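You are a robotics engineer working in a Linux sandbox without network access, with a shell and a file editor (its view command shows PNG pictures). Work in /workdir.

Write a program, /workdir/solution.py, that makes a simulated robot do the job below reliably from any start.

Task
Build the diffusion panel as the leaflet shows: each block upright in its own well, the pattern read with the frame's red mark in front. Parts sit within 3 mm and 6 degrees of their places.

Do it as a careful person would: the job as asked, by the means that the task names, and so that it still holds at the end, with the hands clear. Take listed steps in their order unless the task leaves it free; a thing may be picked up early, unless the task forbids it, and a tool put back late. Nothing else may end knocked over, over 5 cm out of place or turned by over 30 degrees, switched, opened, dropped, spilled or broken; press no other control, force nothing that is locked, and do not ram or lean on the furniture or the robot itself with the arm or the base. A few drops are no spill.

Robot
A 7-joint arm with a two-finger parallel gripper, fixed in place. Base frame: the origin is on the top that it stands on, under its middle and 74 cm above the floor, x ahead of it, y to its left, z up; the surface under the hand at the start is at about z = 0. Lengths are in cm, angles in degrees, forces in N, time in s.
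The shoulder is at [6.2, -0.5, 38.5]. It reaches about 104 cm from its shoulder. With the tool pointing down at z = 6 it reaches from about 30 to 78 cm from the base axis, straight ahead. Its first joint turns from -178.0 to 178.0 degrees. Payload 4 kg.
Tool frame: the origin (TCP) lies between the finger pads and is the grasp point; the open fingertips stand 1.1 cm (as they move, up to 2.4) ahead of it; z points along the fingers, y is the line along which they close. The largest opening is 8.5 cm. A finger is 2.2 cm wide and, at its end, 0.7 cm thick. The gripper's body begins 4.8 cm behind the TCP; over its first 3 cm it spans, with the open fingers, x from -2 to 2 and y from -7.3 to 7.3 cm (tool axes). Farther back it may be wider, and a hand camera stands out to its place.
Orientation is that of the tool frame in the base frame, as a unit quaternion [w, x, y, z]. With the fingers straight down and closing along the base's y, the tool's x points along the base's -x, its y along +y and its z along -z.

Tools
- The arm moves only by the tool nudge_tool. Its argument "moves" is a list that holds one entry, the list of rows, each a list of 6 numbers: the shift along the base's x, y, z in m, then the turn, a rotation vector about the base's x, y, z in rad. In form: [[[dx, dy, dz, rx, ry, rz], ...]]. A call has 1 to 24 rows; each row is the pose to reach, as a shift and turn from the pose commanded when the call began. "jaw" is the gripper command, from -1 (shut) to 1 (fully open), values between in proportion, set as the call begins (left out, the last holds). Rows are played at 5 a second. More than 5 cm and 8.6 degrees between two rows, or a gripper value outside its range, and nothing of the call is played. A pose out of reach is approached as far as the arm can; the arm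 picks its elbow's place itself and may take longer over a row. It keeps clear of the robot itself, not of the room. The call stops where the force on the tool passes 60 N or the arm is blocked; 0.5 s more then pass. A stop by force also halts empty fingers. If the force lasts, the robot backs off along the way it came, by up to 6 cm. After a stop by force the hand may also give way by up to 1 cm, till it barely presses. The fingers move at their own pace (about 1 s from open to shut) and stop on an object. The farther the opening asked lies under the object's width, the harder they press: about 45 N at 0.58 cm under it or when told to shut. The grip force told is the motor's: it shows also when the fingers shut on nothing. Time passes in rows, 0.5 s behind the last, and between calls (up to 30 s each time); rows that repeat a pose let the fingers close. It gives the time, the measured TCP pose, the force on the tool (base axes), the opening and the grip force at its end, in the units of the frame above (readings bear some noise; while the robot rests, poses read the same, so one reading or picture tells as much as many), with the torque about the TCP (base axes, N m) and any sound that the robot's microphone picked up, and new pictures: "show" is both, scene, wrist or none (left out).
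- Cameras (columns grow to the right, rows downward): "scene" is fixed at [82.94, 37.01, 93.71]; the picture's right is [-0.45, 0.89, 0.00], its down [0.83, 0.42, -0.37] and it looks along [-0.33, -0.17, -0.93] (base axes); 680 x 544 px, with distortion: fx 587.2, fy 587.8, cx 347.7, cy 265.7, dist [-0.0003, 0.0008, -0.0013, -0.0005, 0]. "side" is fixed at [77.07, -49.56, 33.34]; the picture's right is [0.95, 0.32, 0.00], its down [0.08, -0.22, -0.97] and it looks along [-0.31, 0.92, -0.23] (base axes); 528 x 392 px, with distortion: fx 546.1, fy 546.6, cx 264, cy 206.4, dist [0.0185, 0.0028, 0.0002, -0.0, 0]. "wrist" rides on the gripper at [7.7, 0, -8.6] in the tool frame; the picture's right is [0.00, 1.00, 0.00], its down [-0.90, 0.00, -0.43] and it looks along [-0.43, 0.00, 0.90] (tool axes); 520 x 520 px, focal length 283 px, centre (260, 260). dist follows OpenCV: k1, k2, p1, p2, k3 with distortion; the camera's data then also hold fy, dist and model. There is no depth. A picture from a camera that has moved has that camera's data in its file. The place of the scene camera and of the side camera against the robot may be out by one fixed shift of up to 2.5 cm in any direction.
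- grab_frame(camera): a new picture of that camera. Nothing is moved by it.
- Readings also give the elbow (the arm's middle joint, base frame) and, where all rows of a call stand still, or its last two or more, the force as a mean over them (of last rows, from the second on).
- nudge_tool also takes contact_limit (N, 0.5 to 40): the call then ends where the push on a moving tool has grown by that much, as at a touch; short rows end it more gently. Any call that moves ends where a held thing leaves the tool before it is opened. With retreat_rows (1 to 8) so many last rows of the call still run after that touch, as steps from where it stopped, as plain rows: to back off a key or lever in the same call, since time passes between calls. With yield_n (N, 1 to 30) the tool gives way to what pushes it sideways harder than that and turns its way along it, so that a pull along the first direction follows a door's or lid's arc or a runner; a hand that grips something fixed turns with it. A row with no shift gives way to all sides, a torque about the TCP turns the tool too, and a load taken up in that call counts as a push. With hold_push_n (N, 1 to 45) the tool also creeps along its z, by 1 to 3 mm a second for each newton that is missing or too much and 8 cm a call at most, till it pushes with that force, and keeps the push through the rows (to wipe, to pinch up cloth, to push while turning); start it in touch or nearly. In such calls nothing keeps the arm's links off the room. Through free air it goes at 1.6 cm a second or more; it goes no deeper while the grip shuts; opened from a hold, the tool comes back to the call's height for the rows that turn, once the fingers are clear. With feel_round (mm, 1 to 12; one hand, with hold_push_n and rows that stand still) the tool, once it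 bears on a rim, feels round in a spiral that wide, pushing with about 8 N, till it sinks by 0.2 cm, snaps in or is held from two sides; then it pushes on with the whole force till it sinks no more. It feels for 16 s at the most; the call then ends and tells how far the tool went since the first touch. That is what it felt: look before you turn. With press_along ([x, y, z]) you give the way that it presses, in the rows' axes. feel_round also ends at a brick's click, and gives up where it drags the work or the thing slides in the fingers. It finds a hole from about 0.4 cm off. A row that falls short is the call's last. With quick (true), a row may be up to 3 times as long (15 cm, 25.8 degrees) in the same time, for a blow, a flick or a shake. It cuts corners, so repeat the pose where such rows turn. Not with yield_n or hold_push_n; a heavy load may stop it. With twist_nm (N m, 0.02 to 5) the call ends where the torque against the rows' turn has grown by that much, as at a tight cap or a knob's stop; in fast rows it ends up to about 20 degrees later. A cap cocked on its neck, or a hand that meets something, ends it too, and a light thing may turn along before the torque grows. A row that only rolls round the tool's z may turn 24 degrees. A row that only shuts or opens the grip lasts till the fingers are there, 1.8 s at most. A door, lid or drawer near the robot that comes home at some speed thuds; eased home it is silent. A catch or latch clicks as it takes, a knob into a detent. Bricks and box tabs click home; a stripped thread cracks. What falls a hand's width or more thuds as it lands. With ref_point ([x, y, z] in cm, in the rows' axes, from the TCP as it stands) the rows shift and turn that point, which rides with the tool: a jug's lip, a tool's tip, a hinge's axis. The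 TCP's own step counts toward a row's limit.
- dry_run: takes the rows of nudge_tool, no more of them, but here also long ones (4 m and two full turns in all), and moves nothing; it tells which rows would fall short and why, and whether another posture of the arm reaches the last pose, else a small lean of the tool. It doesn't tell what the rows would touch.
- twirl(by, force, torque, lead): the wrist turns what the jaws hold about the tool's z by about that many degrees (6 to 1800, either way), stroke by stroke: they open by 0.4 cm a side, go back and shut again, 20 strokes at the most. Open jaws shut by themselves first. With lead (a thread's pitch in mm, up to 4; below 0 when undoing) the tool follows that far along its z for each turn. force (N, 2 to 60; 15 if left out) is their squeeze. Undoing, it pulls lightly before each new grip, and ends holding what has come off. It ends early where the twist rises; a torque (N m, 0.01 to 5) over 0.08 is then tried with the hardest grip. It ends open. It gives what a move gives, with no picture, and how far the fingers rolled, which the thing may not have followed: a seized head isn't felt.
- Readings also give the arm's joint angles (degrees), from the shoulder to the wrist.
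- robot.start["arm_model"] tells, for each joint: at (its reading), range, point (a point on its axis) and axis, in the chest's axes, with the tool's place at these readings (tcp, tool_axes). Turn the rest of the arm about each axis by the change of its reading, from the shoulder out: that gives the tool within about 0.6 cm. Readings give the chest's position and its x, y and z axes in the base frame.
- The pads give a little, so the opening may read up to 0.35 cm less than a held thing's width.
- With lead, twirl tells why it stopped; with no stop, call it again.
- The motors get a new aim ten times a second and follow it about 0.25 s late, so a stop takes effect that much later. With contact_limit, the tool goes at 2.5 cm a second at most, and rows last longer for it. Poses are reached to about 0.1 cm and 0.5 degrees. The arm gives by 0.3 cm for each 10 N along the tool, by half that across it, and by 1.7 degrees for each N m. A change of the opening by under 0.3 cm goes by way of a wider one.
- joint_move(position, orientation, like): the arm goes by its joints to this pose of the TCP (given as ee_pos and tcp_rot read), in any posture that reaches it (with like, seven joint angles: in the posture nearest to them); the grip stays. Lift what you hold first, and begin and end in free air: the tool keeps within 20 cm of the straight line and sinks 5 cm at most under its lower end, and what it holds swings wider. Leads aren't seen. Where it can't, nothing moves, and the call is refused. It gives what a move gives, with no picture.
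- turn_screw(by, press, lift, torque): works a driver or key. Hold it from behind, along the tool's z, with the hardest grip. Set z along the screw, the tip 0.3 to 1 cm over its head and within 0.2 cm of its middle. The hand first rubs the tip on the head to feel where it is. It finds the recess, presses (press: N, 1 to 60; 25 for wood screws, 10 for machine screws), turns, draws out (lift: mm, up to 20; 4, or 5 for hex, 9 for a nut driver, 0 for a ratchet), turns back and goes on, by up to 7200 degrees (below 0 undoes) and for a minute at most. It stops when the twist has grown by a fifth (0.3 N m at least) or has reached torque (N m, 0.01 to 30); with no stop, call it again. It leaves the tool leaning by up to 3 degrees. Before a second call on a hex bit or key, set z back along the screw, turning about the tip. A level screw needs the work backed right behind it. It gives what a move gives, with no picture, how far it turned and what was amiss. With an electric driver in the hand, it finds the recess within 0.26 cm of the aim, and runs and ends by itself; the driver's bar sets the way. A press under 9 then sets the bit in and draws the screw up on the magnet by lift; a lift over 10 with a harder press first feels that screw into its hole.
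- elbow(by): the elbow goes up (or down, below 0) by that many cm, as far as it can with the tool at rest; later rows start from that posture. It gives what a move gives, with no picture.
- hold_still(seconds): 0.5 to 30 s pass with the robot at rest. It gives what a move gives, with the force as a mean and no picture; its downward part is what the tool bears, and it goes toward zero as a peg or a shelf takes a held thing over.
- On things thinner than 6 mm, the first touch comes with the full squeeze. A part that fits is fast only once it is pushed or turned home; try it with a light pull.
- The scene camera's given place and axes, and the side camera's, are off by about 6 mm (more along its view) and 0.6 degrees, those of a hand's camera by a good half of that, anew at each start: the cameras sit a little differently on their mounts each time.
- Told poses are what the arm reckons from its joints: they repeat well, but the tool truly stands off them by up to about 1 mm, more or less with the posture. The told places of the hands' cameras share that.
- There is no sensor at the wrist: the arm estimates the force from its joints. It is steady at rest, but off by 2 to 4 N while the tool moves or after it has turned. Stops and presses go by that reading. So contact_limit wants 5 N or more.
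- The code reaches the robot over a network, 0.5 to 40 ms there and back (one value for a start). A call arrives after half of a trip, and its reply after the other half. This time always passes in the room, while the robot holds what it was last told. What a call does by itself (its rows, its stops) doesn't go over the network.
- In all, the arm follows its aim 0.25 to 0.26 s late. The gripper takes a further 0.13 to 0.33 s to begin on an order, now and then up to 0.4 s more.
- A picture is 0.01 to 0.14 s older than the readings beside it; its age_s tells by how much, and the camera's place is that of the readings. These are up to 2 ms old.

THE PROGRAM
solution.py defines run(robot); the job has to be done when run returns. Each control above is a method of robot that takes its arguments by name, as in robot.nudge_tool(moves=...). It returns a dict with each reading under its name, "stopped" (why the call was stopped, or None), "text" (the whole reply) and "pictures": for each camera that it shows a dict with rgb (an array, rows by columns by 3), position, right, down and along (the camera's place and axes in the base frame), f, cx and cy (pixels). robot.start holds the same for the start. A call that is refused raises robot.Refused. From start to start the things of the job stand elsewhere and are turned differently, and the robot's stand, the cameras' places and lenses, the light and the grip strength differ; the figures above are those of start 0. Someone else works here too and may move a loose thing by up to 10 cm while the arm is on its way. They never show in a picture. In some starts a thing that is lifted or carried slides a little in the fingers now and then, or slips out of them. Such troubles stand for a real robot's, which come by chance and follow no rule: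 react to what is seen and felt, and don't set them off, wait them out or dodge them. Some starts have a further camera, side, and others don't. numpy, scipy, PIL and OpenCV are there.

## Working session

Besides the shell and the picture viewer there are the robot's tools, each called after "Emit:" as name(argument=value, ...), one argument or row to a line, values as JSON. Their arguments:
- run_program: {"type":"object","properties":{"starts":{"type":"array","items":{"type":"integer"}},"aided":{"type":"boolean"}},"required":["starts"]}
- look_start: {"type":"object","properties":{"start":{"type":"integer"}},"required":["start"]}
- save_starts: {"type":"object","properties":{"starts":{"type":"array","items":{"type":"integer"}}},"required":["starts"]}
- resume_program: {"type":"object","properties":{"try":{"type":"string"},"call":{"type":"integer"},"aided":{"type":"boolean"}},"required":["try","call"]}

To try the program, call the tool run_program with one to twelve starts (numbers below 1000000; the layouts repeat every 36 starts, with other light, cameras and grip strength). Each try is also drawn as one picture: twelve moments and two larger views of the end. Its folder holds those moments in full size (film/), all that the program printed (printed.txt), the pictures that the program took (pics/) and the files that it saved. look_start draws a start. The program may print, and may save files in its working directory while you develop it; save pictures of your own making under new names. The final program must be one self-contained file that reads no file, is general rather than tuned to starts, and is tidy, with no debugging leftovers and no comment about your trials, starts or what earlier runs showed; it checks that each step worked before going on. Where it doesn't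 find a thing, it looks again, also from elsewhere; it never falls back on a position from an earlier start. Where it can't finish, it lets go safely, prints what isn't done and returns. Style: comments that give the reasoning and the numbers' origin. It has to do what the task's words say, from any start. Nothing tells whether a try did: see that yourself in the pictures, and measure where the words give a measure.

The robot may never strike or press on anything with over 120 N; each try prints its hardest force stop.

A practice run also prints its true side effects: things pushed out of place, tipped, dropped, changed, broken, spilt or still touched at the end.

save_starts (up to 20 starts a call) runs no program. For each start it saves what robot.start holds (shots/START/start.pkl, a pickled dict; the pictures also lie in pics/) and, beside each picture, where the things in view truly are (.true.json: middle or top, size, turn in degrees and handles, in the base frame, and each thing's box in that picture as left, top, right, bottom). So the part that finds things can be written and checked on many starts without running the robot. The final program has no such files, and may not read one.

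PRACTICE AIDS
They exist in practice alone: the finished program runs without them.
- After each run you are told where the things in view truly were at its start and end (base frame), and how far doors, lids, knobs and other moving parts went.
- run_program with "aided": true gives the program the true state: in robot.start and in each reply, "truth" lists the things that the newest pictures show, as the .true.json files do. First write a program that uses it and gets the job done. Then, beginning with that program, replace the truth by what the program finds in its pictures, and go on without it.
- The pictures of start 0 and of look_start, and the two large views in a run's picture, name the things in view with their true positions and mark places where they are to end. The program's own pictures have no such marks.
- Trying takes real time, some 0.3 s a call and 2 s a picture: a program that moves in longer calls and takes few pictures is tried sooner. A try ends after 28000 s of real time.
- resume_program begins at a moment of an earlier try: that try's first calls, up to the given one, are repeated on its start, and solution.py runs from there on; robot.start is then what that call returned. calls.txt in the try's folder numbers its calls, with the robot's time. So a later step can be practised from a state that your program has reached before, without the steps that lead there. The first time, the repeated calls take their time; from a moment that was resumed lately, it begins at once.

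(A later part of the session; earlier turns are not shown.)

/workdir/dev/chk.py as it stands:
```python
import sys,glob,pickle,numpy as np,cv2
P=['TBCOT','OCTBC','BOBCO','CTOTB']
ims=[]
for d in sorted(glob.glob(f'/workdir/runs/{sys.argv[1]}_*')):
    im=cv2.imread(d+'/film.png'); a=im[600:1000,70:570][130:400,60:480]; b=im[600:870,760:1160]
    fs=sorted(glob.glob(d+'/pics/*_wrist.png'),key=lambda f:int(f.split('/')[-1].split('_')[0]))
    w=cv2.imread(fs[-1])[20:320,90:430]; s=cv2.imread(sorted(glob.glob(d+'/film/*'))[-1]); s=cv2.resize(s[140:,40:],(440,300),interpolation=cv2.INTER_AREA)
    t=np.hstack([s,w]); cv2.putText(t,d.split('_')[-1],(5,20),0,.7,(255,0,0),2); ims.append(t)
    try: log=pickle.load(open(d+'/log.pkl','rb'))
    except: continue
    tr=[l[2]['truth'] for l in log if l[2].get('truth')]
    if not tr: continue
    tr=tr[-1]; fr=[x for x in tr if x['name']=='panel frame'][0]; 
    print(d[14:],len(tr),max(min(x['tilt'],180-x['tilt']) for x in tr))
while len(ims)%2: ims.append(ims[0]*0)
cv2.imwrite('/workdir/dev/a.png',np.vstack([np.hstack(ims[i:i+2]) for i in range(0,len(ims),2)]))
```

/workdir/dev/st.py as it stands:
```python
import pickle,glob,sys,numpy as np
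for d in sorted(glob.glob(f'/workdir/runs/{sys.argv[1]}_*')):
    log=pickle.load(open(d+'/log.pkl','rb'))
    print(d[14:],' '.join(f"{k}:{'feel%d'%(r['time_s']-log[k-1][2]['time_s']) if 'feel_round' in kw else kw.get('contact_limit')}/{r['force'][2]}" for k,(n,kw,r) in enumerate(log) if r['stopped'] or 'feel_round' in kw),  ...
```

Emit:
run_program(
  starts=[2043,2044,2045,2046,2047,2048,2049,2050,2051,2052,2053,2054],
  aided=true,
)

```text
start 2043: the program ran to its end; ended at 624 s after 260 calls; force stops 0; side effects: none; picture: runs/025_start2043/film.png
truly, at the start (base frame, cm): panel frame middle [46.8, 27.0, 2.2], turned 90.0 degrees; panel block middle [52.3, 2.0, 3.4], turned 86.0 degrees; panel block middle [45.3, -5.0, 5.4], turned 93.0 degrees; panel block middle [52.3, 45.0, 2.4], turned 91.0 degrees; panel block middle [46.4, 52.8, 4.4], turned -20.0 degrees; panel block middle [45.3, 9.0, 3.4], turned 87.0 degrees; panel block middle [37.2, 44.1, 4.4], turned -163.0 degrees; panel block middle [59.3, 45.0, 2.4], turned 92.0 degrees; panel block middle [52.3, 52.0, 3.4], turned 90.0 degrees; panel block middle [38.3, 2.0, 5.4], turned 88.0 degrees; panel block middle [59.8, 3.5, 2.4], turned 97.0 degrees; panel block middle [45.3, 59.0, 5.4], turned 93.0 degrees; panel block middle [52.3, -5.0, 4.4], turned 91.0 degrees; panel block middle [52.3, 59.0, 5.4], turned 89.0 degrees; panel block middle [59.3, 9.0, 2.4], turned 87.0 degrees; panel block middle [38.3, 9.0, 4.4], turned 94.0 degrees
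truly, at the end (base frame, cm): panel frame middle [46.6, 27.0, 2.2], turned 91.0 degrees; panel block middle [52.7, 23.0, 4.9], turned 1.0 degrees; panel block middle [40.5, 22.8, 6.9], turned 91.0 degrees; panel block middle [48.6, 31.1, 3.9], turned 91.0 degrees; panel block middle [48.5, 35.2, 5.9], turned -89.0 degrees; panel block middle [44.5, 26.9, 4.9], turned 91.0 degrees; panel block middle [44.6, 18.8, 5.9], turned -89.0 degrees; panel block middle [44.4, 35.2, 3.9], turned -179.0 degrees; panel block middle [52.7, 31.2, 4.9], turned 1.0 degrees; panel block middle [44.5, 31.1, 6.9], turned 91.0 degrees; panel block middle [44.6, 22.9, 3.9], turned 91.0 degrees; panel block middle [48.6, 27.1, 6.9], turned 91.0 degrees; panel block middle [40.4, 31.0, 5.9], turned 1.0 degrees; panel block middle [48.8, 18.8, 6.9], turned 91.0 degrees; panel block middle [40.4, 26.9, 3.9], turned 1.0 degrees; panel block middle [48.7, 22.9, 5.9], turned -179.0 degrees
[111] the teal block has left the fingers.
[260] The panel is built.
retries (0, 'feel', 1, 'elbow', 1, 'drops', 0, 'calls', 261) cpu 65

start 2044: the program ran to its end; ended at 649 s after 271 calls; force stops 0; side effects: none; picture: runs/025_start2044/film.png
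truly, at the start (base frame, cm): panel frame middle [47.4, 25.6, 2.2], turned 90.0 degrees; panel block middle [53.1, 0.6, 3.4], turned 86.0 degrees; panel block middle [46.2, -6.4, 5.4], turned 93.0 degrees; panel block middle [52.8, 43.6, 2.4], turned 91.0 degrees; panel block middle [45.7, 50.6, 4.4], turned 89.0 degrees; panel block middle [46.1, 7.6, 3.4], turned 87.0 degrees; panel block middle [38.8, 43.5, 4.4], turned 94.0 degrees; panel block middle [59.8, 43.7, 2.4], turned 92.0 degrees; panel block middle [52.1, 48.9, 3.4], turned 86.0 degrees; panel block middle [39.1, 0.5, 5.4], turned 88.0 degrees; panel block middle [60.1, 0.7, 2.4], turned 86.0 degrees; panel block middle [45.7, 57.6, 5.4], turned 93.0 degrees; panel block middle [53.2, -6.4, 4.4], turned 91.0 degrees; panel block middle [52.7, 57.6, 5.4], turned 89.0 degrees; panel block middle [58.6, 7.7, 2.4], turned -174.0 degrees; panel block middle [39.8, 9.4, 4.4], turned -138.0 degrees
truly, at the end (base frame, cm): panel frame middle [47.5, 25.6, 2.2], turned 90.0 degrees; panel block middle [53.6, 21.5, 4.9], turned 91.0 degrees; panel block middle [41.4, 21.5, 6.9], turned 90.0 degrees; panel block middle [53.7, 17.5, 3.9], turned -180.0 degrees; panel block middle [49.5, 33.8, 5.9], turned 90.0 degrees; panel block middle [41.3, 33.8, 4.9], turned 90.0 degrees; panel block middle [49.5, 21.5, 5.9], turned -179.0 degrees; panel block middle [45.4, 33.8, 3.9], turned -179.0 degrees; panel block middle [45.5, 25.6, 4.9], turned 90.0 degrees; panel block middle [45.4, 29.7, 6.9], turned 90.0 degrees; panel block middle [41.3, 25.6, 3.9], turned 91.0 degrees; panel block middle [53.5, 33.8, 6.9], turned 90.0 degrees; panel block middle [41.3, 29.6, 5.9], turned 0.0 degrees; panel block middle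 [49.5, 25.6, 6.9], turned 90.0 degrees; panel block middle [45.4, 21.5, 3.9], turned -180.0 degrees; panel block middle [45.5, 17.4, 5.9], turned -180.0 degrees
[221] the brown block has left the fingers.
[271] The panel is built.
retries (0, 'feel', 0, 'elbow', 1, 'drops', 0, 'calls', 272) cpu 81

start 2045: the program ran to its end; ended at 610 s after 254 calls; force stops 0; side effects: none; picture: runs/025_start2045/film.png
truly, at the start (base frame, cm): panel frame middle [47.2, 27.1, 2.2], turned 89.0 degrees; panel block middle [52.5, 2.0, 3.4], turned 85.0 degrees; panel block middle [45.4, -4.9, 5.4], turned 92.0 degrees; panel block middle [53.5, 46.5, 2.4], turned -83.0 degrees; panel block middle [47.2, 51.3, 4.4], turned 138.0 degrees; panel block middle [45.6, 9.1, 3.4], turned 86.0 degrees; panel block middle [38.9, 45.1, 4.4], turned 93.0 degrees; panel block middle [59.9, 45.0, 2.4], turned 91.0 degrees; panel block middle [52.9, 52.0, 3.4], turned 89.0 degrees; panel block middle [38.5, 2.1, 5.4], turned 87.0 degrees; panel block middle [59.5, 2.0, 2.4], turned 85.0 degrees; panel block middle [45.7, 57.2, 5.4], turned 91.0 degrees; panel block middle [51.8, -3.9, 4.4], turned 71.0 degrees; panel block middle [53.0, 59.0, 5.4], turned 88.0 degrees; panel block middle [59.6, 9.0, 2.4], turned 86.0 degrees; panel block middle [38.5, 10.0, 4.4], turned -177.0 degrees
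truly, at the end (base frame, cm): panel frame middle [47.2, 27.1, 2.2], turned 90.0 degrees; panel block middle [53.3, 22.9, 4.9], turned 90.0 degrees; panel block middle [45.2, 31.2, 6.9], turned 89.0 degrees; panel block middle [49.3, 31.1, 3.9], turned 0.0 degrees; panel block middle [53.3, 27.0, 5.9], turned -91.0 degrees; panel block middle [41.2, 35.3, 4.9], turned -1.0 degrees; panel block middle [45.1, 18.9, 5.9], turned 180.0 degrees; panel block middle [45.3, 35.3, 3.9], turned 179.0 degrees; panel block middle [53.4, 31.2, 4.9], turned 89.0 degrees; panel block middle [49.3, 27.0, 6.9], turned 89.0 degrees; panel block middle [45.2, 23.0, 3.9], turned 89.0 degrees; panel block middle [53.5, 35.2, 6.9], turned 90.0 degrees; panel block middle [41.1, 31.2, 5.9], turned 180.0 degrees; panel block middle [41.1, 23.0, 6.9], turned -1.0 degrees; panel block middle [41.1, 27.1, 3.9], turned 90.0 degrees; panel block middle [49.3, 23.0, 5.9], turned -90.0 degrees
[254] The panel is built.
retries (0, 'feel', 0, 'elbow', 1, 'drops', 0, 'calls', 255) cpu 63

start 2046: the program ran to its end; ended at 595 s after 247 calls; force stops 0; side effects: none; picture: runs/025_start2046/film.png
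truly, at the start (base frame, cm): panel frame middle [46.8, 22.0, 2.2], turned 90.0 degrees; panel block middle [52.3, -3.0, 3.4], turned 86.0 degrees; panel block middle [45.3, -10.0, 5.4], turned 93.0 degrees; panel block middle [52.3, 38.6, 2.4], turned -92.0 degrees; panel block middle [44.1, 46.1, 4.4], turned 56.0 degrees; panel block middle [45.3, 4.0, 3.4], turned 87.0 degrees; panel block middle [38.3, 40.0, 4.4], turned 94.0 degrees; panel block middle [59.3, 40.0, 2.4], turned 92.0 degrees; panel block middle [51.2, 48.5, 3.4], turned -28.0 degrees; panel block middle [38.3, -3.0, 5.4], turned 88.0 degrees; panel block middle [59.3, -3.0, 2.4], turned 86.0 degrees; panel block middle [45.3, 54.0, 5.4], turned 93.0 degrees; panel block middle [52.3, -10.0, 4.4], turned 91.0 degrees; panel block middle [52.3, 54.0, 5.4], turned 89.0 degrees; panel block middle [59.3, 4.0, 2.4], turned 87.0 degrees; panel block middle [38.3, 4.0, 4.4], turned 94.0 degrees
truly, at the end (base frame, cm): panel frame middle [46.8, 22.0, 2.2], turned 90.0 degrees; panel block middle [40.7, 30.2, 4.9], turned 0.0 degrees; panel block middle [40.7, 17.9, 6.9], turned 90.0 degrees; panel block middle [40.7, 22.1, 3.9], turned -90.0 degrees; panel block middle [48.9, 30.2, 5.9], turned 90.0 degrees; panel block middle [40.7, 13.8, 4.9], turned 90.0 degrees; panel block middle [44.8, 13.8, 5.9], turned -180.0 degrees; panel block middle [48.9, 26.1, 3.9], turned -180.0 degrees; panel block middle [53.0, 26.1, 4.9], turned -90.0 degrees; panel block middle [53.0, 30.3, 6.9], turned 90.0 degrees; panel block middle [44.8, 30.2, 3.9], turned 90.0 degrees; panel block middle [44.8, 26.1, 6.9], turned 90.0 degrees; panel block middle [40.7, 26.2, 5.9], turned 0.0 degrees; panel block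 middle [48.9, 22.0, 6.9], turned 90.0 degrees; panel block middle [44.9, 18.0, 3.9], turned 90.0 degrees; panel block middle [48.9, 17.9, 5.9], turned -180.0 degrees
[247] The panel is built.
retries (0, 'feel', 0, 'elbow', 2, 'drops', 0, 'calls', 248) cpu 68

start 2047: the program ran to its end; ended at 589 s after 247 calls; force stops 0; side effects: none; picture: runs/025_start2047/film.png
truly, at the start (base frame, cm): panel frame middle [48.0, 31.7, 2.2], turned 90.0 degrees; panel block middle [51.9, 6.6, 3.4], turned -88.0 degrees; panel block middle [46.6, -0.3, 5.4], turned 93.0 degrees; panel block middle [53.4, 49.8, 2.4], turned 91.0 degrees; panel block middle [46.3, 56.7, 4.4], turned 89.0 degrees; panel block middle [46.5, 13.7, 3.4], turned 87.0 degrees; panel block middle [39.4, 49.7, 4.4], turned 94.0 degrees; panel block middle [60.4, 49.8, 2.4], turned 92.0 degrees; panel block middle [53.3, 56.8, 3.4], turned 90.0 degrees; panel block middle [41.0, 5.7, 5.4], turned 63.0 degrees; panel block middle [61.2, 5.7, 2.4], turned -64.0 degrees; panel block middle [46.3, 63.7, 5.4], turned 93.0 degrees; panel block middle [53.6, -0.2, 4.4], turned 91.0 degrees; panel block middle [52.3, 63.3, 5.4], turned -57.0 degrees; panel block middle [60.2, 12.8, 2.4], turned 7.0 degrees; panel block middle [39.5, 13.7, 4.4], turned 94.0 degrees
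truly, at the end (base frame, cm): panel frame middle [48.0, 31.7, 2.2], turned 90.0 degrees; panel block middle [41.8, 39.9, 4.9], turned -90.0 degrees; panel block middle [41.9, 27.6, 6.9], turned 90.0 degrees; panel block middle [45.9, 39.9, 3.9], turned 90.0 degrees; panel block middle [50.0, 40.0, 5.9], turned 0.0 degrees; panel block middle [41.9, 23.5, 4.9], turned 90.0 degrees; panel block middle [46.0, 23.5, 5.9], turned -180.0 degrees; panel block middle [54.2, 23.6, 3.9], turned -180.0 degrees; panel block middle [54.2, 27.7, 4.9], turned 90.0 degrees; panel block middle [54.1, 40.0, 6.9], turned 90.0 degrees; panel block middle [46.0, 27.6, 3.9], turned -90.0 degrees; panel block middle [50.1, 23.5, 6.9], turned 90.0 degrees; panel block middle [41.8, 35.8, 5.9], turned 0.0 degrees; panel block middle [50.0, 31.8, 6.9], turned -90.0 degrees; panel block middle [41.9, 31.7, 3.9], turned 0.0 degrees; panel block middle [50.1, 27.6, 5.9], turned -179.0 degrees
[247] The panel is built.
retries (0, 'feel', 0, 'elbow', 1, 'drops', 0, 'calls', 248) cpu 65

start 2048: the program ran to its end; ended at 675 s after 286 calls; force stops 0; side effects: none; picture: runs/025_start2048/film.png
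truly, at the start (base frame, cm): panel frame middle [47.7, 27.1, 2.2], turned 91.0 degrees; panel block middle [53.5, 2.2, 3.4], turned 87.0 degrees; panel block middle [46.6, -4.9, 5.4], turned 94.0 degrees; panel block middle [53.1, 45.2, 2.4], turned 92.0 degrees; panel block middle [45.2, 51.3, 4.4], turned 54.0 degrees; panel block middle [45.5, 10.7, 3.4], turned 102.0 degrees; panel block middle [39.1, 45.0, 4.4], turned 95.0 degrees; panel block middle [60.8, 46.8, 2.4], turned -159.0 degrees; panel block middle [53.0, 52.2, 3.4], turned 91.0 degrees; panel block middle [39.5, 2.0, 5.4], turned 89.0 degrees; panel block middle [60.5, 2.3, 2.4], turned 87.0 degrees; panel block middle [45.9, 59.1, 5.4], turned 94.0 degrees; panel block middle [53.6, -4.8, 4.4], turned 92.0 degrees; panel block middle [53.8, 59.5, 5.4], turned 164.0 degrees; panel block middle [61.1, 10.9, 2.4], turned 115.0 degrees; panel block middle [39.4, 9.0, 4.4], turned 95.0 degrees
truly, at the end (base frame, cm): panel frame middle [47.7, 27.1, 2.2], turned 91.0 degrees; panel block middle [41.6, 35.2, 4.9], turned 91.0 degrees; panel block middle [45.7, 31.2, 6.9], turned 90.0 degrees; panel block middle [49.8, 31.3, 3.9], turned 90.0 degrees; panel block middle [49.7, 35.4, 5.9], turned 91.0 degrees; panel block middle [41.7, 18.9, 4.9], turned 90.0 degrees; panel block middle [45.8, 18.9, 5.9], turned -179.0 degrees; panel block middle [54.0, 19.0, 3.9], turned -89.0 degrees; panel block middle [54.0, 23.1, 4.9], turned -179.0 degrees; panel block middle [41.7, 23.0, 6.9], turned 91.0 degrees; panel block middle [41.6, 27.1, 3.9], turned 90.0 degrees; panel block middle [49.9, 19.0, 6.9], turned 90.0 degrees; panel block middle [41.5, 31.2, 5.9], turned 0.0 degrees; panel block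 middle [49.8, 27.2, 6.9], turned 90.0 degrees; panel block middle [45.8, 23.0, 3.9], turned 90.0 degrees; panel block middle [49.9, 23.0, 5.9], turned -180.0 degrees
[53] the cream block has left the fingers.
[132] the teal block has left the fingers.
[286] The panel is built.
retries (0, 'feel', 0, 'elbow', 3, 'drops', 0, 'calls', 287) cpu 74

start 2049: the program ran to its end; ended at 601 s after 249 calls; force stops 0; side effects: none; picture: runs/025_start2049/film.png
truly, at the start (base frame, cm): panel frame middle [48.0, 21.6, 2.2], turned 90.0 degrees; panel block middle [53.6, -3.3, 3.4], turned 86.0 degrees; panel block middle [46.6, -10.4, 5.4], turned 93.0 degrees; panel block middle [53.5, 39.7, 2.4], turned 91.0 degrees; panel block middle [46.5, 48.2, 4.4], turned -89.0 degrees; panel block middle [46.8, 5.3, 3.4], turned 136.0 degrees; panel block middle [39.5, 39.6, 4.4], turned 94.0 degrees; panel block middle [60.5, 39.7, 2.4], turned 92.0 degrees; panel block middle [53.5, 46.7, 3.4], turned 90.0 degrees; panel block middle [39.6, -3.4, 5.4], turned 88.0 degrees; panel block middle [60.6, -3.3, 2.4], turned 86.0 degrees; panel block middle [45.0, 54.8, 5.4], turned 89.0 degrees; panel block middle [53.6, -10.3, 4.4], turned 91.0 degrees; panel block middle [53.4, 53.7, 5.4], turned 89.0 degrees; panel block middle [60.6, 3.7, 2.4], turned 87.0 degrees; panel block middle [39.6, 3.6, 4.4], turned 94.0 degrees
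truly, at the end (base frame, cm): panel frame middle [48.0, 21.7, 2.2], turned 90.0 degrees; panel block middle [46.0, 21.7, 4.9], turned 90.0 degrees; panel block middle [46.0, 25.8, 6.9], turned 90.0 degrees; panel block middle [50.1, 25.8, 3.9], turned 90.0 degrees; panel block middle [54.2, 21.7, 5.9], turned -90.0 degrees; panel block middle [41.9, 13.5, 4.9], turned 90.0 degrees; panel block middle [50.1, 17.6, 5.9], turned -180.0 degrees; panel block middle [46.0, 29.8, 3.9], turned 90.0 degrees; panel block middle [54.1, 17.6, 4.9], turned 90.0 degrees; panel block middle [54.1, 29.9, 6.9], turned 90.0 degrees; panel block middle [46.0, 17.6, 3.9], turned 90.0 degrees; panel block middle [41.9, 17.6, 6.9], turned 90.0 degrees; panel block middle [41.9, 25.7, 5.9], turned 0.0 degrees; panel block middle [50.1, 21.7, 6.9], turned 90.0 degrees; panel block middle [41.8, 21.6, 3.9], turned 90.0 degrees; panel block middle [50.1, 29.9, 5.9], turned -180.0 degrees
[104] the teal block isn't where it was.
[249] The panel is built.
retries (0, 'feel', 0, 'elbow', 1, 'drops', 0, 'calls', 250) cpu 66

start 2050: the program ran to its end; ended at 573 s after 243 calls; force stops 0; side effects: none; picture: runs/025_start2050/film.png
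truly, at the start (base frame, cm): panel frame middle [46.8, 27.0, 2.2], turned 90.0 degrees; panel block middle [52.3, 2.0, 3.4], turned 86.0 degrees; panel block middle [45.3, -5.0, 5.4], turned 93.0 degrees; panel block middle [52.3, 45.0, 2.4], turned 91.0 degrees; panel block middle [45.3, 52.0, 4.4], turned 89.0 degrees; panel block middle [45.3, 9.0, 3.4], turned 87.0 degrees; panel block middle [38.3, 45.0, 4.4], turned 94.0 degrees; panel block middle [59.3, 45.0, 2.4], turned 92.0 degrees; panel block middle [52.3, 52.0, 3.4], turned 90.0 degrees; panel block middle [39.9, 0.1, 5.4], turned -12.0 degrees; panel block middle [57.9, 1.0, 2.4], turned -176.0 degrees; panel block middle [44.0, 58.8, 5.4], turned 124.0 degrees; panel block middle [51.1, -3.8, 4.4], turned -123.0 degrees; panel block middle [50.6, 57.1, 5.4], turned 3.0 degrees; panel block middle [59.3, 9.0, 2.4], turned 87.0 degrees; panel block middle [38.3, 9.0, 4.4], turned 94.0 degrees
truly, at the end (base frame, cm): panel frame middle [46.8, 27.0, 2.2], turned 90.0 degrees; panel block middle [53.0, 22.9, 4.9], turned 0.0 degrees; panel block middle [40.7, 22.9, 6.9], turned 90.0 degrees; panel block middle [48.9, 31.1, 3.9], turned 90.0 degrees; panel block middle [52.9, 27.0, 5.9], turned 0.0 degrees; panel block middle [40.7, 35.2, 4.9], turned 90.0 degrees; panel block middle [44.8, 18.8, 5.9], turned 180.0 degrees; panel block middle [44.8, 35.2, 3.9], turned 180.0 degrees; panel block middle [52.9, 31.1, 4.9], turned 0.0 degrees; panel block middle [52.9, 35.2, 6.9], turned 0.0 degrees; panel block middle [44.8, 22.9, 3.9], turned 180.0 degrees; panel block middle [48.8, 18.8, 6.9], turned 90.0 degrees; panel block middle [48.9, 35.2, 5.9], turned -90.0 degrees; panel block middle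 [48.8, 27.0, 6.9], turned -1.0 degrees; panel block middle [40.7, 27.0, 3.9], turned 90.0 degrees; panel block middle [40.7, 31.1, 5.9], turned 0.0 degrees
[243] The panel is built.
retries (0, 'feel', 0, 'elbow', 2, 'drops', 0, 'calls', 244) cpu 62

start 2051: the program ran to its end; ended at 584 s after 249 calls; force stops 0; side effects: none; picture: runs/025_start2051/film.png
truly, at the start (base frame, cm): panel frame middle [48.7, 26.2, 2.2], turned 103.0 degrees; panel block middle [52.3, 2.0, 3.4], turned 86.0 degrees; panel block middle [45.3, -5.0, 5.4], turned 93.0 degrees; panel block middle [52.3, 45.0, 2.4], turned 91.0 degrees; panel block middle [45.3, 52.0, 4.4], turned 89.0 degrees; panel block middle [45.3, 9.0, 3.4], turned 87.0 degrees; panel block middle [38.3, 45.0, 4.4], turned 94.0 degrees; panel block middle [59.3, 45.0, 2.4], turned 92.0 degrees; panel block middle [52.3, 52.0, 3.4], turned 90.0 degrees; panel block middle [38.3, 2.0, 5.4], turned 88.0 degrees; panel block middle [59.3, 2.0, 2.4], turned 86.0 degrees; panel block middle [45.3, 59.0, 5.4], turned 93.0 degrees; panel block middle [53.6, -3.9, 4.4], turned -62.0 degrees; panel block middle [54.2, 57.7, 5.4], turned -101.0 degrees; panel block middle [59.3, 9.0, 2.4], turned 87.0 degrees; panel block middle [38.3, 9.0, 4.4], turned 94.0 degrees
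truly, at the end (base frame, cm): panel frame middle [48.7, 26.2, 2.2], turned 103.0 degrees; panel block middle [53.8, 31.6, 4.9], turned 103.0 degrees; panel block middle [43.7, 20.8, 6.9], turned 103.0 degrees; panel block middle [49.8, 30.7, 3.9], turned 103.0 degrees; panel block middle [54.7, 27.6, 5.9], turned 103.0 degrees; panel block middle [44.6, 16.8, 4.9], turned 103.0 degrees; panel block middle [48.6, 17.8, 5.9], turned -167.0 degrees; panel block middle [44.8, 33.7, 3.9], turned -167.0 degrees; panel block middle [46.8, 25.8, 4.9], turned 13.0 degrees; panel block middle [45.8, 29.8, 6.9], turned 103.0 degrees; panel block middle [47.6, 21.8, 3.9], turned 103.0 degrees; panel block middle [52.6, 18.7, 6.9], turned 103.0 degrees; panel block middle [41.9, 28.8, 5.9], turned -167.0 degrees; panel block middle [50.7, 26.7, 6.9], turned -167.0 degrees; panel block middle [42.7, 24.8, 3.9], turned 103.0 degrees; panel block middle [51.7, 22.7, 5.9], turned -167.0 degrees
[249] The panel is built.
retries (0, 'feel', 1, 'elbow', 1, 'drops', 0, 'calls', 250) cpu 67

start 2052: the program ran to its end; ended at 580 s after 245 calls; force stops 0; side effects: none; picture: runs/025_start2052/film.png
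truly, at the start (base frame, cm): panel frame middle [46.8, 27.0, 2.2], turned 90.0 degrees; panel block middle [52.3, 2.0, 3.4], turned 86.0 degrees; panel block middle [45.3, -5.0, 5.4], turned 93.0 degrees; panel block middle [52.3, 45.0, 2.4], turned 91.0 degrees; panel block middle [44.8, 53.7, 4.4], turned 169.0 degrees; panel block middle [45.3, 9.0, 3.4], turned 87.0 degrees; panel block middle [38.3, 45.0, 4.4], turned 94.0 degrees; panel block middle [59.3, 45.0, 2.4], turned 92.0 degrees; panel block middle [52.3, 52.0, 3.4], turned 90.0 degrees; panel block middle [38.3, 2.0, 5.4], turned 88.0 degrees; panel block middle [59.3, 2.0, 2.4], turned 86.0 degrees; panel block middle [45.3, 59.0, 5.4], turned 93.0 degrees; panel block middle [51.0, -3.6, 4.4], turned 84.0 degrees; panel block middle [52.3, 59.0, 5.4], turned 89.0 degrees; panel block middle [57.9, 10.3, 2.4], turned 1.0 degrees; panel block middle [36.7, 8.5, 4.4], turned -45.0 degrees
truly, at the end (base frame, cm): panel frame middle [46.9, 27.0, 2.2], turned 90.0 degrees; panel block middle [53.1, 31.1, 4.9], turned 0.0 degrees; panel block middle [44.8, 31.2, 6.9], turned 90.0 degrees; panel block middle [49.0, 31.2, 3.9], turned 90.0 degrees; panel block middle [53.0, 27.0, 5.9], turned 90.0 degrees; panel block middle [40.7, 35.2, 4.9], turned 0.0 degrees; panel block middle [49.0, 23.0, 5.9], turned 180.0 degrees; panel block middle [44.8, 35.2, 3.9], turned -180.0 degrees; panel block middle [44.8, 27.0, 4.9], turned 0.0 degrees; panel block middle [40.7, 22.9, 6.9], turned 90.0 degrees; panel block middle [44.8, 22.9, 3.9], turned 90.0 degrees; panel block middle [48.9, 27.0, 6.9], turned 90.0 degrees; panel block middle [40.7, 31.1, 5.9], turned -180.0 degrees; panel block middle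 [48.9, 18.8, 6.9], turned 90.0 degrees; panel block middle [40.7, 27.0, 3.9], turned 0.0 degrees; panel block middle [44.8, 18.8, 5.9], turned 0.0 degrees
[245] The panel is built.
retries (0, 'feel', 0, 'elbow', 2, 'drops', 0, 'calls', 246) cpu 62

start 2053: the program ran to its end; ended at 648 s after 272 calls; force stops 0; side effects: none; picture: runs/025_start2053/film.png
truly, at the start (base frame, cm): panel frame middle [41.8, 37.0, 2.2], turned 90.0 degrees; panel block middle [47.3, 12.0, 3.4], turned 86.0 degrees; panel block middle [42.1, 5.6, 5.4], turned 93.0 degrees; panel block middle [47.3, 55.0, 2.4], turned 91.0 degrees; panel block middle [40.3, 62.0, 4.4], turned 89.0 degrees; panel block middle [41.5, 20.1, 3.4], turned -167.0 degrees; panel block middle [34.8, 53.2, 4.4], turned -96.0 degrees; panel block middle [54.3, 55.0, 2.4], turned 92.0 degrees; panel block middle [47.3, 62.0, 3.4], turned 90.0 degrees; panel block middle [33.3, 12.0, 5.4], turned 88.0 degrees; panel block middle [54.3, 12.0, 2.4], turned 86.0 degrees; panel block middle [40.3, 69.0, 5.4], turned 93.0 degrees; panel block middle [47.3, 5.0, 4.4], turned 91.0 degrees; panel block middle [47.3, 69.0, 5.4], turned 89.0 degrees; panel block middle [54.3, 19.0, 2.4], turned 87.0 degrees; panel block middle [33.3, 19.0, 4.4], turned 94.0 degrees
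truly, at the end (base frame, cm): panel frame middle [41.8, 37.0, 2.2], turned 90.0 degrees; panel block middle [39.8, 37.0, 4.9], turned 90.0 degrees; panel block middle [39.7, 41.1, 6.9], turned 90.0 degrees; panel block middle [39.8, 45.2, 3.9], turned 90.0 degrees; panel block middle [48.0, 37.0, 5.9], turned 90.0 degrees; panel block middle [35.7, 45.2, 4.9], turned 180.0 degrees; panel block middle [39.7, 28.8, 5.9], turned -90.0 degrees; panel block middle [48.0, 28.9, 3.9], turned -180.0 degrees; panel block middle [47.9, 32.9, 4.9], turned -90.0 degrees; panel block middle [35.6, 32.9, 6.9], turned 90.0 degrees; panel block middle [39.7, 32.9, 3.9], turned 90.0 degrees; panel block middle [43.8, 28.8, 6.9], turned 0.0 degrees; panel block middle [35.6, 41.1, 5.9], turned 0.0 degrees; panel block middle [43.8, 37.0, 6.9], turned 0.0 degrees; panel block middle [35.7, 37.0, 3.9], turned 90.0 degrees; panel block middle [43.9, 32.9, 5.9], turned -180.0 degrees
[31] the cream block has left the fingers.
[215] the brown block has left the fingers.
[272] The panel is built.
retries (0, 'feel', 0, 'elbow', 2, 'drops', 0, 'calls', 273) cpu 68

start 2054: the program ran to its end; ended at 577 s after 243 calls; force stops 0; side effects: none; picture: runs/025_start2054/film.png
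truly, at the start (base frame, cm): panel frame middle [46.8, 27.0, 2.2], turned 90.0 degrees; panel block middle [53.6, 3.1, 3.4], turned -134.0 degrees; panel block middle [45.3, -5.0, 5.4], turned 93.0 degrees; panel block middle [52.3, 45.0, 2.4], turned 91.0 degrees; panel block middle [45.3, 52.0, 4.4], turned 89.0 degrees; panel block middle [45.3, 9.0, 3.4], turned 87.0 degrees; panel block middle [38.3, 45.0, 4.4], turned 94.0 degrees; panel block middle [59.3, 45.0, 2.4], turned 92.0 degrees; panel block middle [52.3, 52.0, 3.4], turned 90.0 degrees; panel block middle [38.3, 2.0, 5.4], turned 88.0 degrees; panel block middle [59.3, 2.0, 2.4], turned 86.0 degrees; panel block middle [45.3, 59.0, 5.4], turned 93.0 degrees; panel block middle [52.3, -5.0, 4.4], turned 91.0 degrees; panel block middle [52.3, 59.0, 5.4], turned 89.0 degrees; panel block middle [59.3, 9.0, 2.4], turned 87.0 degrees; panel block middle [38.3, 9.0, 4.4], turned 94.0 degrees
truly, at the end (base frame, cm): panel frame middle [46.8, 27.0, 2.2], turned 90.0 degrees; panel block middle [40.7, 18.8, 4.9], turned 180.0 degrees; panel block middle [40.7, 22.9, 6.9], turned 90.0 degrees; panel block middle [48.8, 31.1, 3.9], turned 90.0 degrees; panel block middle [48.9, 35.2, 5.9], turned 90.0 degrees; panel block middle [44.8, 27.0, 4.9], turned 90.0 degrees; panel block middle [44.7, 18.8, 5.9], turned -180.0 degrees; panel block middle [44.8, 35.2, 3.9], turned -180.0 degrees; panel block middle [53.0, 31.1, 4.9], turned 0.0 degrees; panel block middle [44.8, 31.1, 6.9], turned 90.0 degrees; panel block middle [44.7, 22.9, 3.9], turned 90.0 degrees; panel block middle [48.9, 27.0, 6.9], turned 90.0 degrees; panel block middle [40.7, 31.1, 5.9], turned 0.0 degrees; panel block middle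 [48.9, 18.8, 6.9], turned 90.0 degrees; panel block middle [40.7, 27.0, 3.9], turned 90.0 degrees; panel block middle [48.9, 22.9, 5.9], turned 180.0 degrees
[243] The panel is built.
retries (0, 'feel', 0, 'elbow', 1, 'drops', 0, 'calls', 244) cpu 61
```

```bash
cd /workdir; python3 dev/chk.py 025 | tr '\n' ';'; echo; python3 dev/st.py 025 | cut -c1-250; python3 - <<'E'
import cv2
a=cv2.imread('/workdir/dev/a.png'); cv2.imwrite('/workdir/dev/a.png',cv2.resize(a,None,fx=.75,fy=.75,interpolation=cv2.INTER_AREA))
E
```

```text
025_start2043 16 0;025_start2044 16 0;025_start2045 16 0;025_start2046 16 0;025_start2047 16 0;025_start2048 16 0;025_start2049 16 0;025_start2050 16 0;025_start2051 16 0;025_start2052 16 0;025_start2053 16 0;025_start2054 16 0;
025_start2043 58:7.0/1.1 170:7.0/0.6 171:14.0/0.7 173:feel17/5.1 maxF 7.9 
025_start2044 45:7.0/-0.1 220:None/-0.6 maxF 7.9 
025_start2045  maxF 7.4 
025_start2046 37:7.0/0.8 60:7.0/0.1 maxF 7.3 
025_start2047 171:7.0/0.9 maxF 6.8 
025_start2048 131:None/0.1 maxF 7.6 
025_start2049  maxF 6.7 
025_start2050  maxF 5.1 
025_start2051 124:7.0/0.1 158:7.0/0.3 159:14.0/1.6 161:feel2/0.0 240:7.0/-0.1 maxF 4.8 
025_start2052 56:7.0/0.2 158:7.0/0.2 maxF 6.5 
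025_start2053 30:None/-2.5 139:7.0/2.8 214:None/-3.7 maxF 5.9 
025_start2054  maxF 4.6 
```

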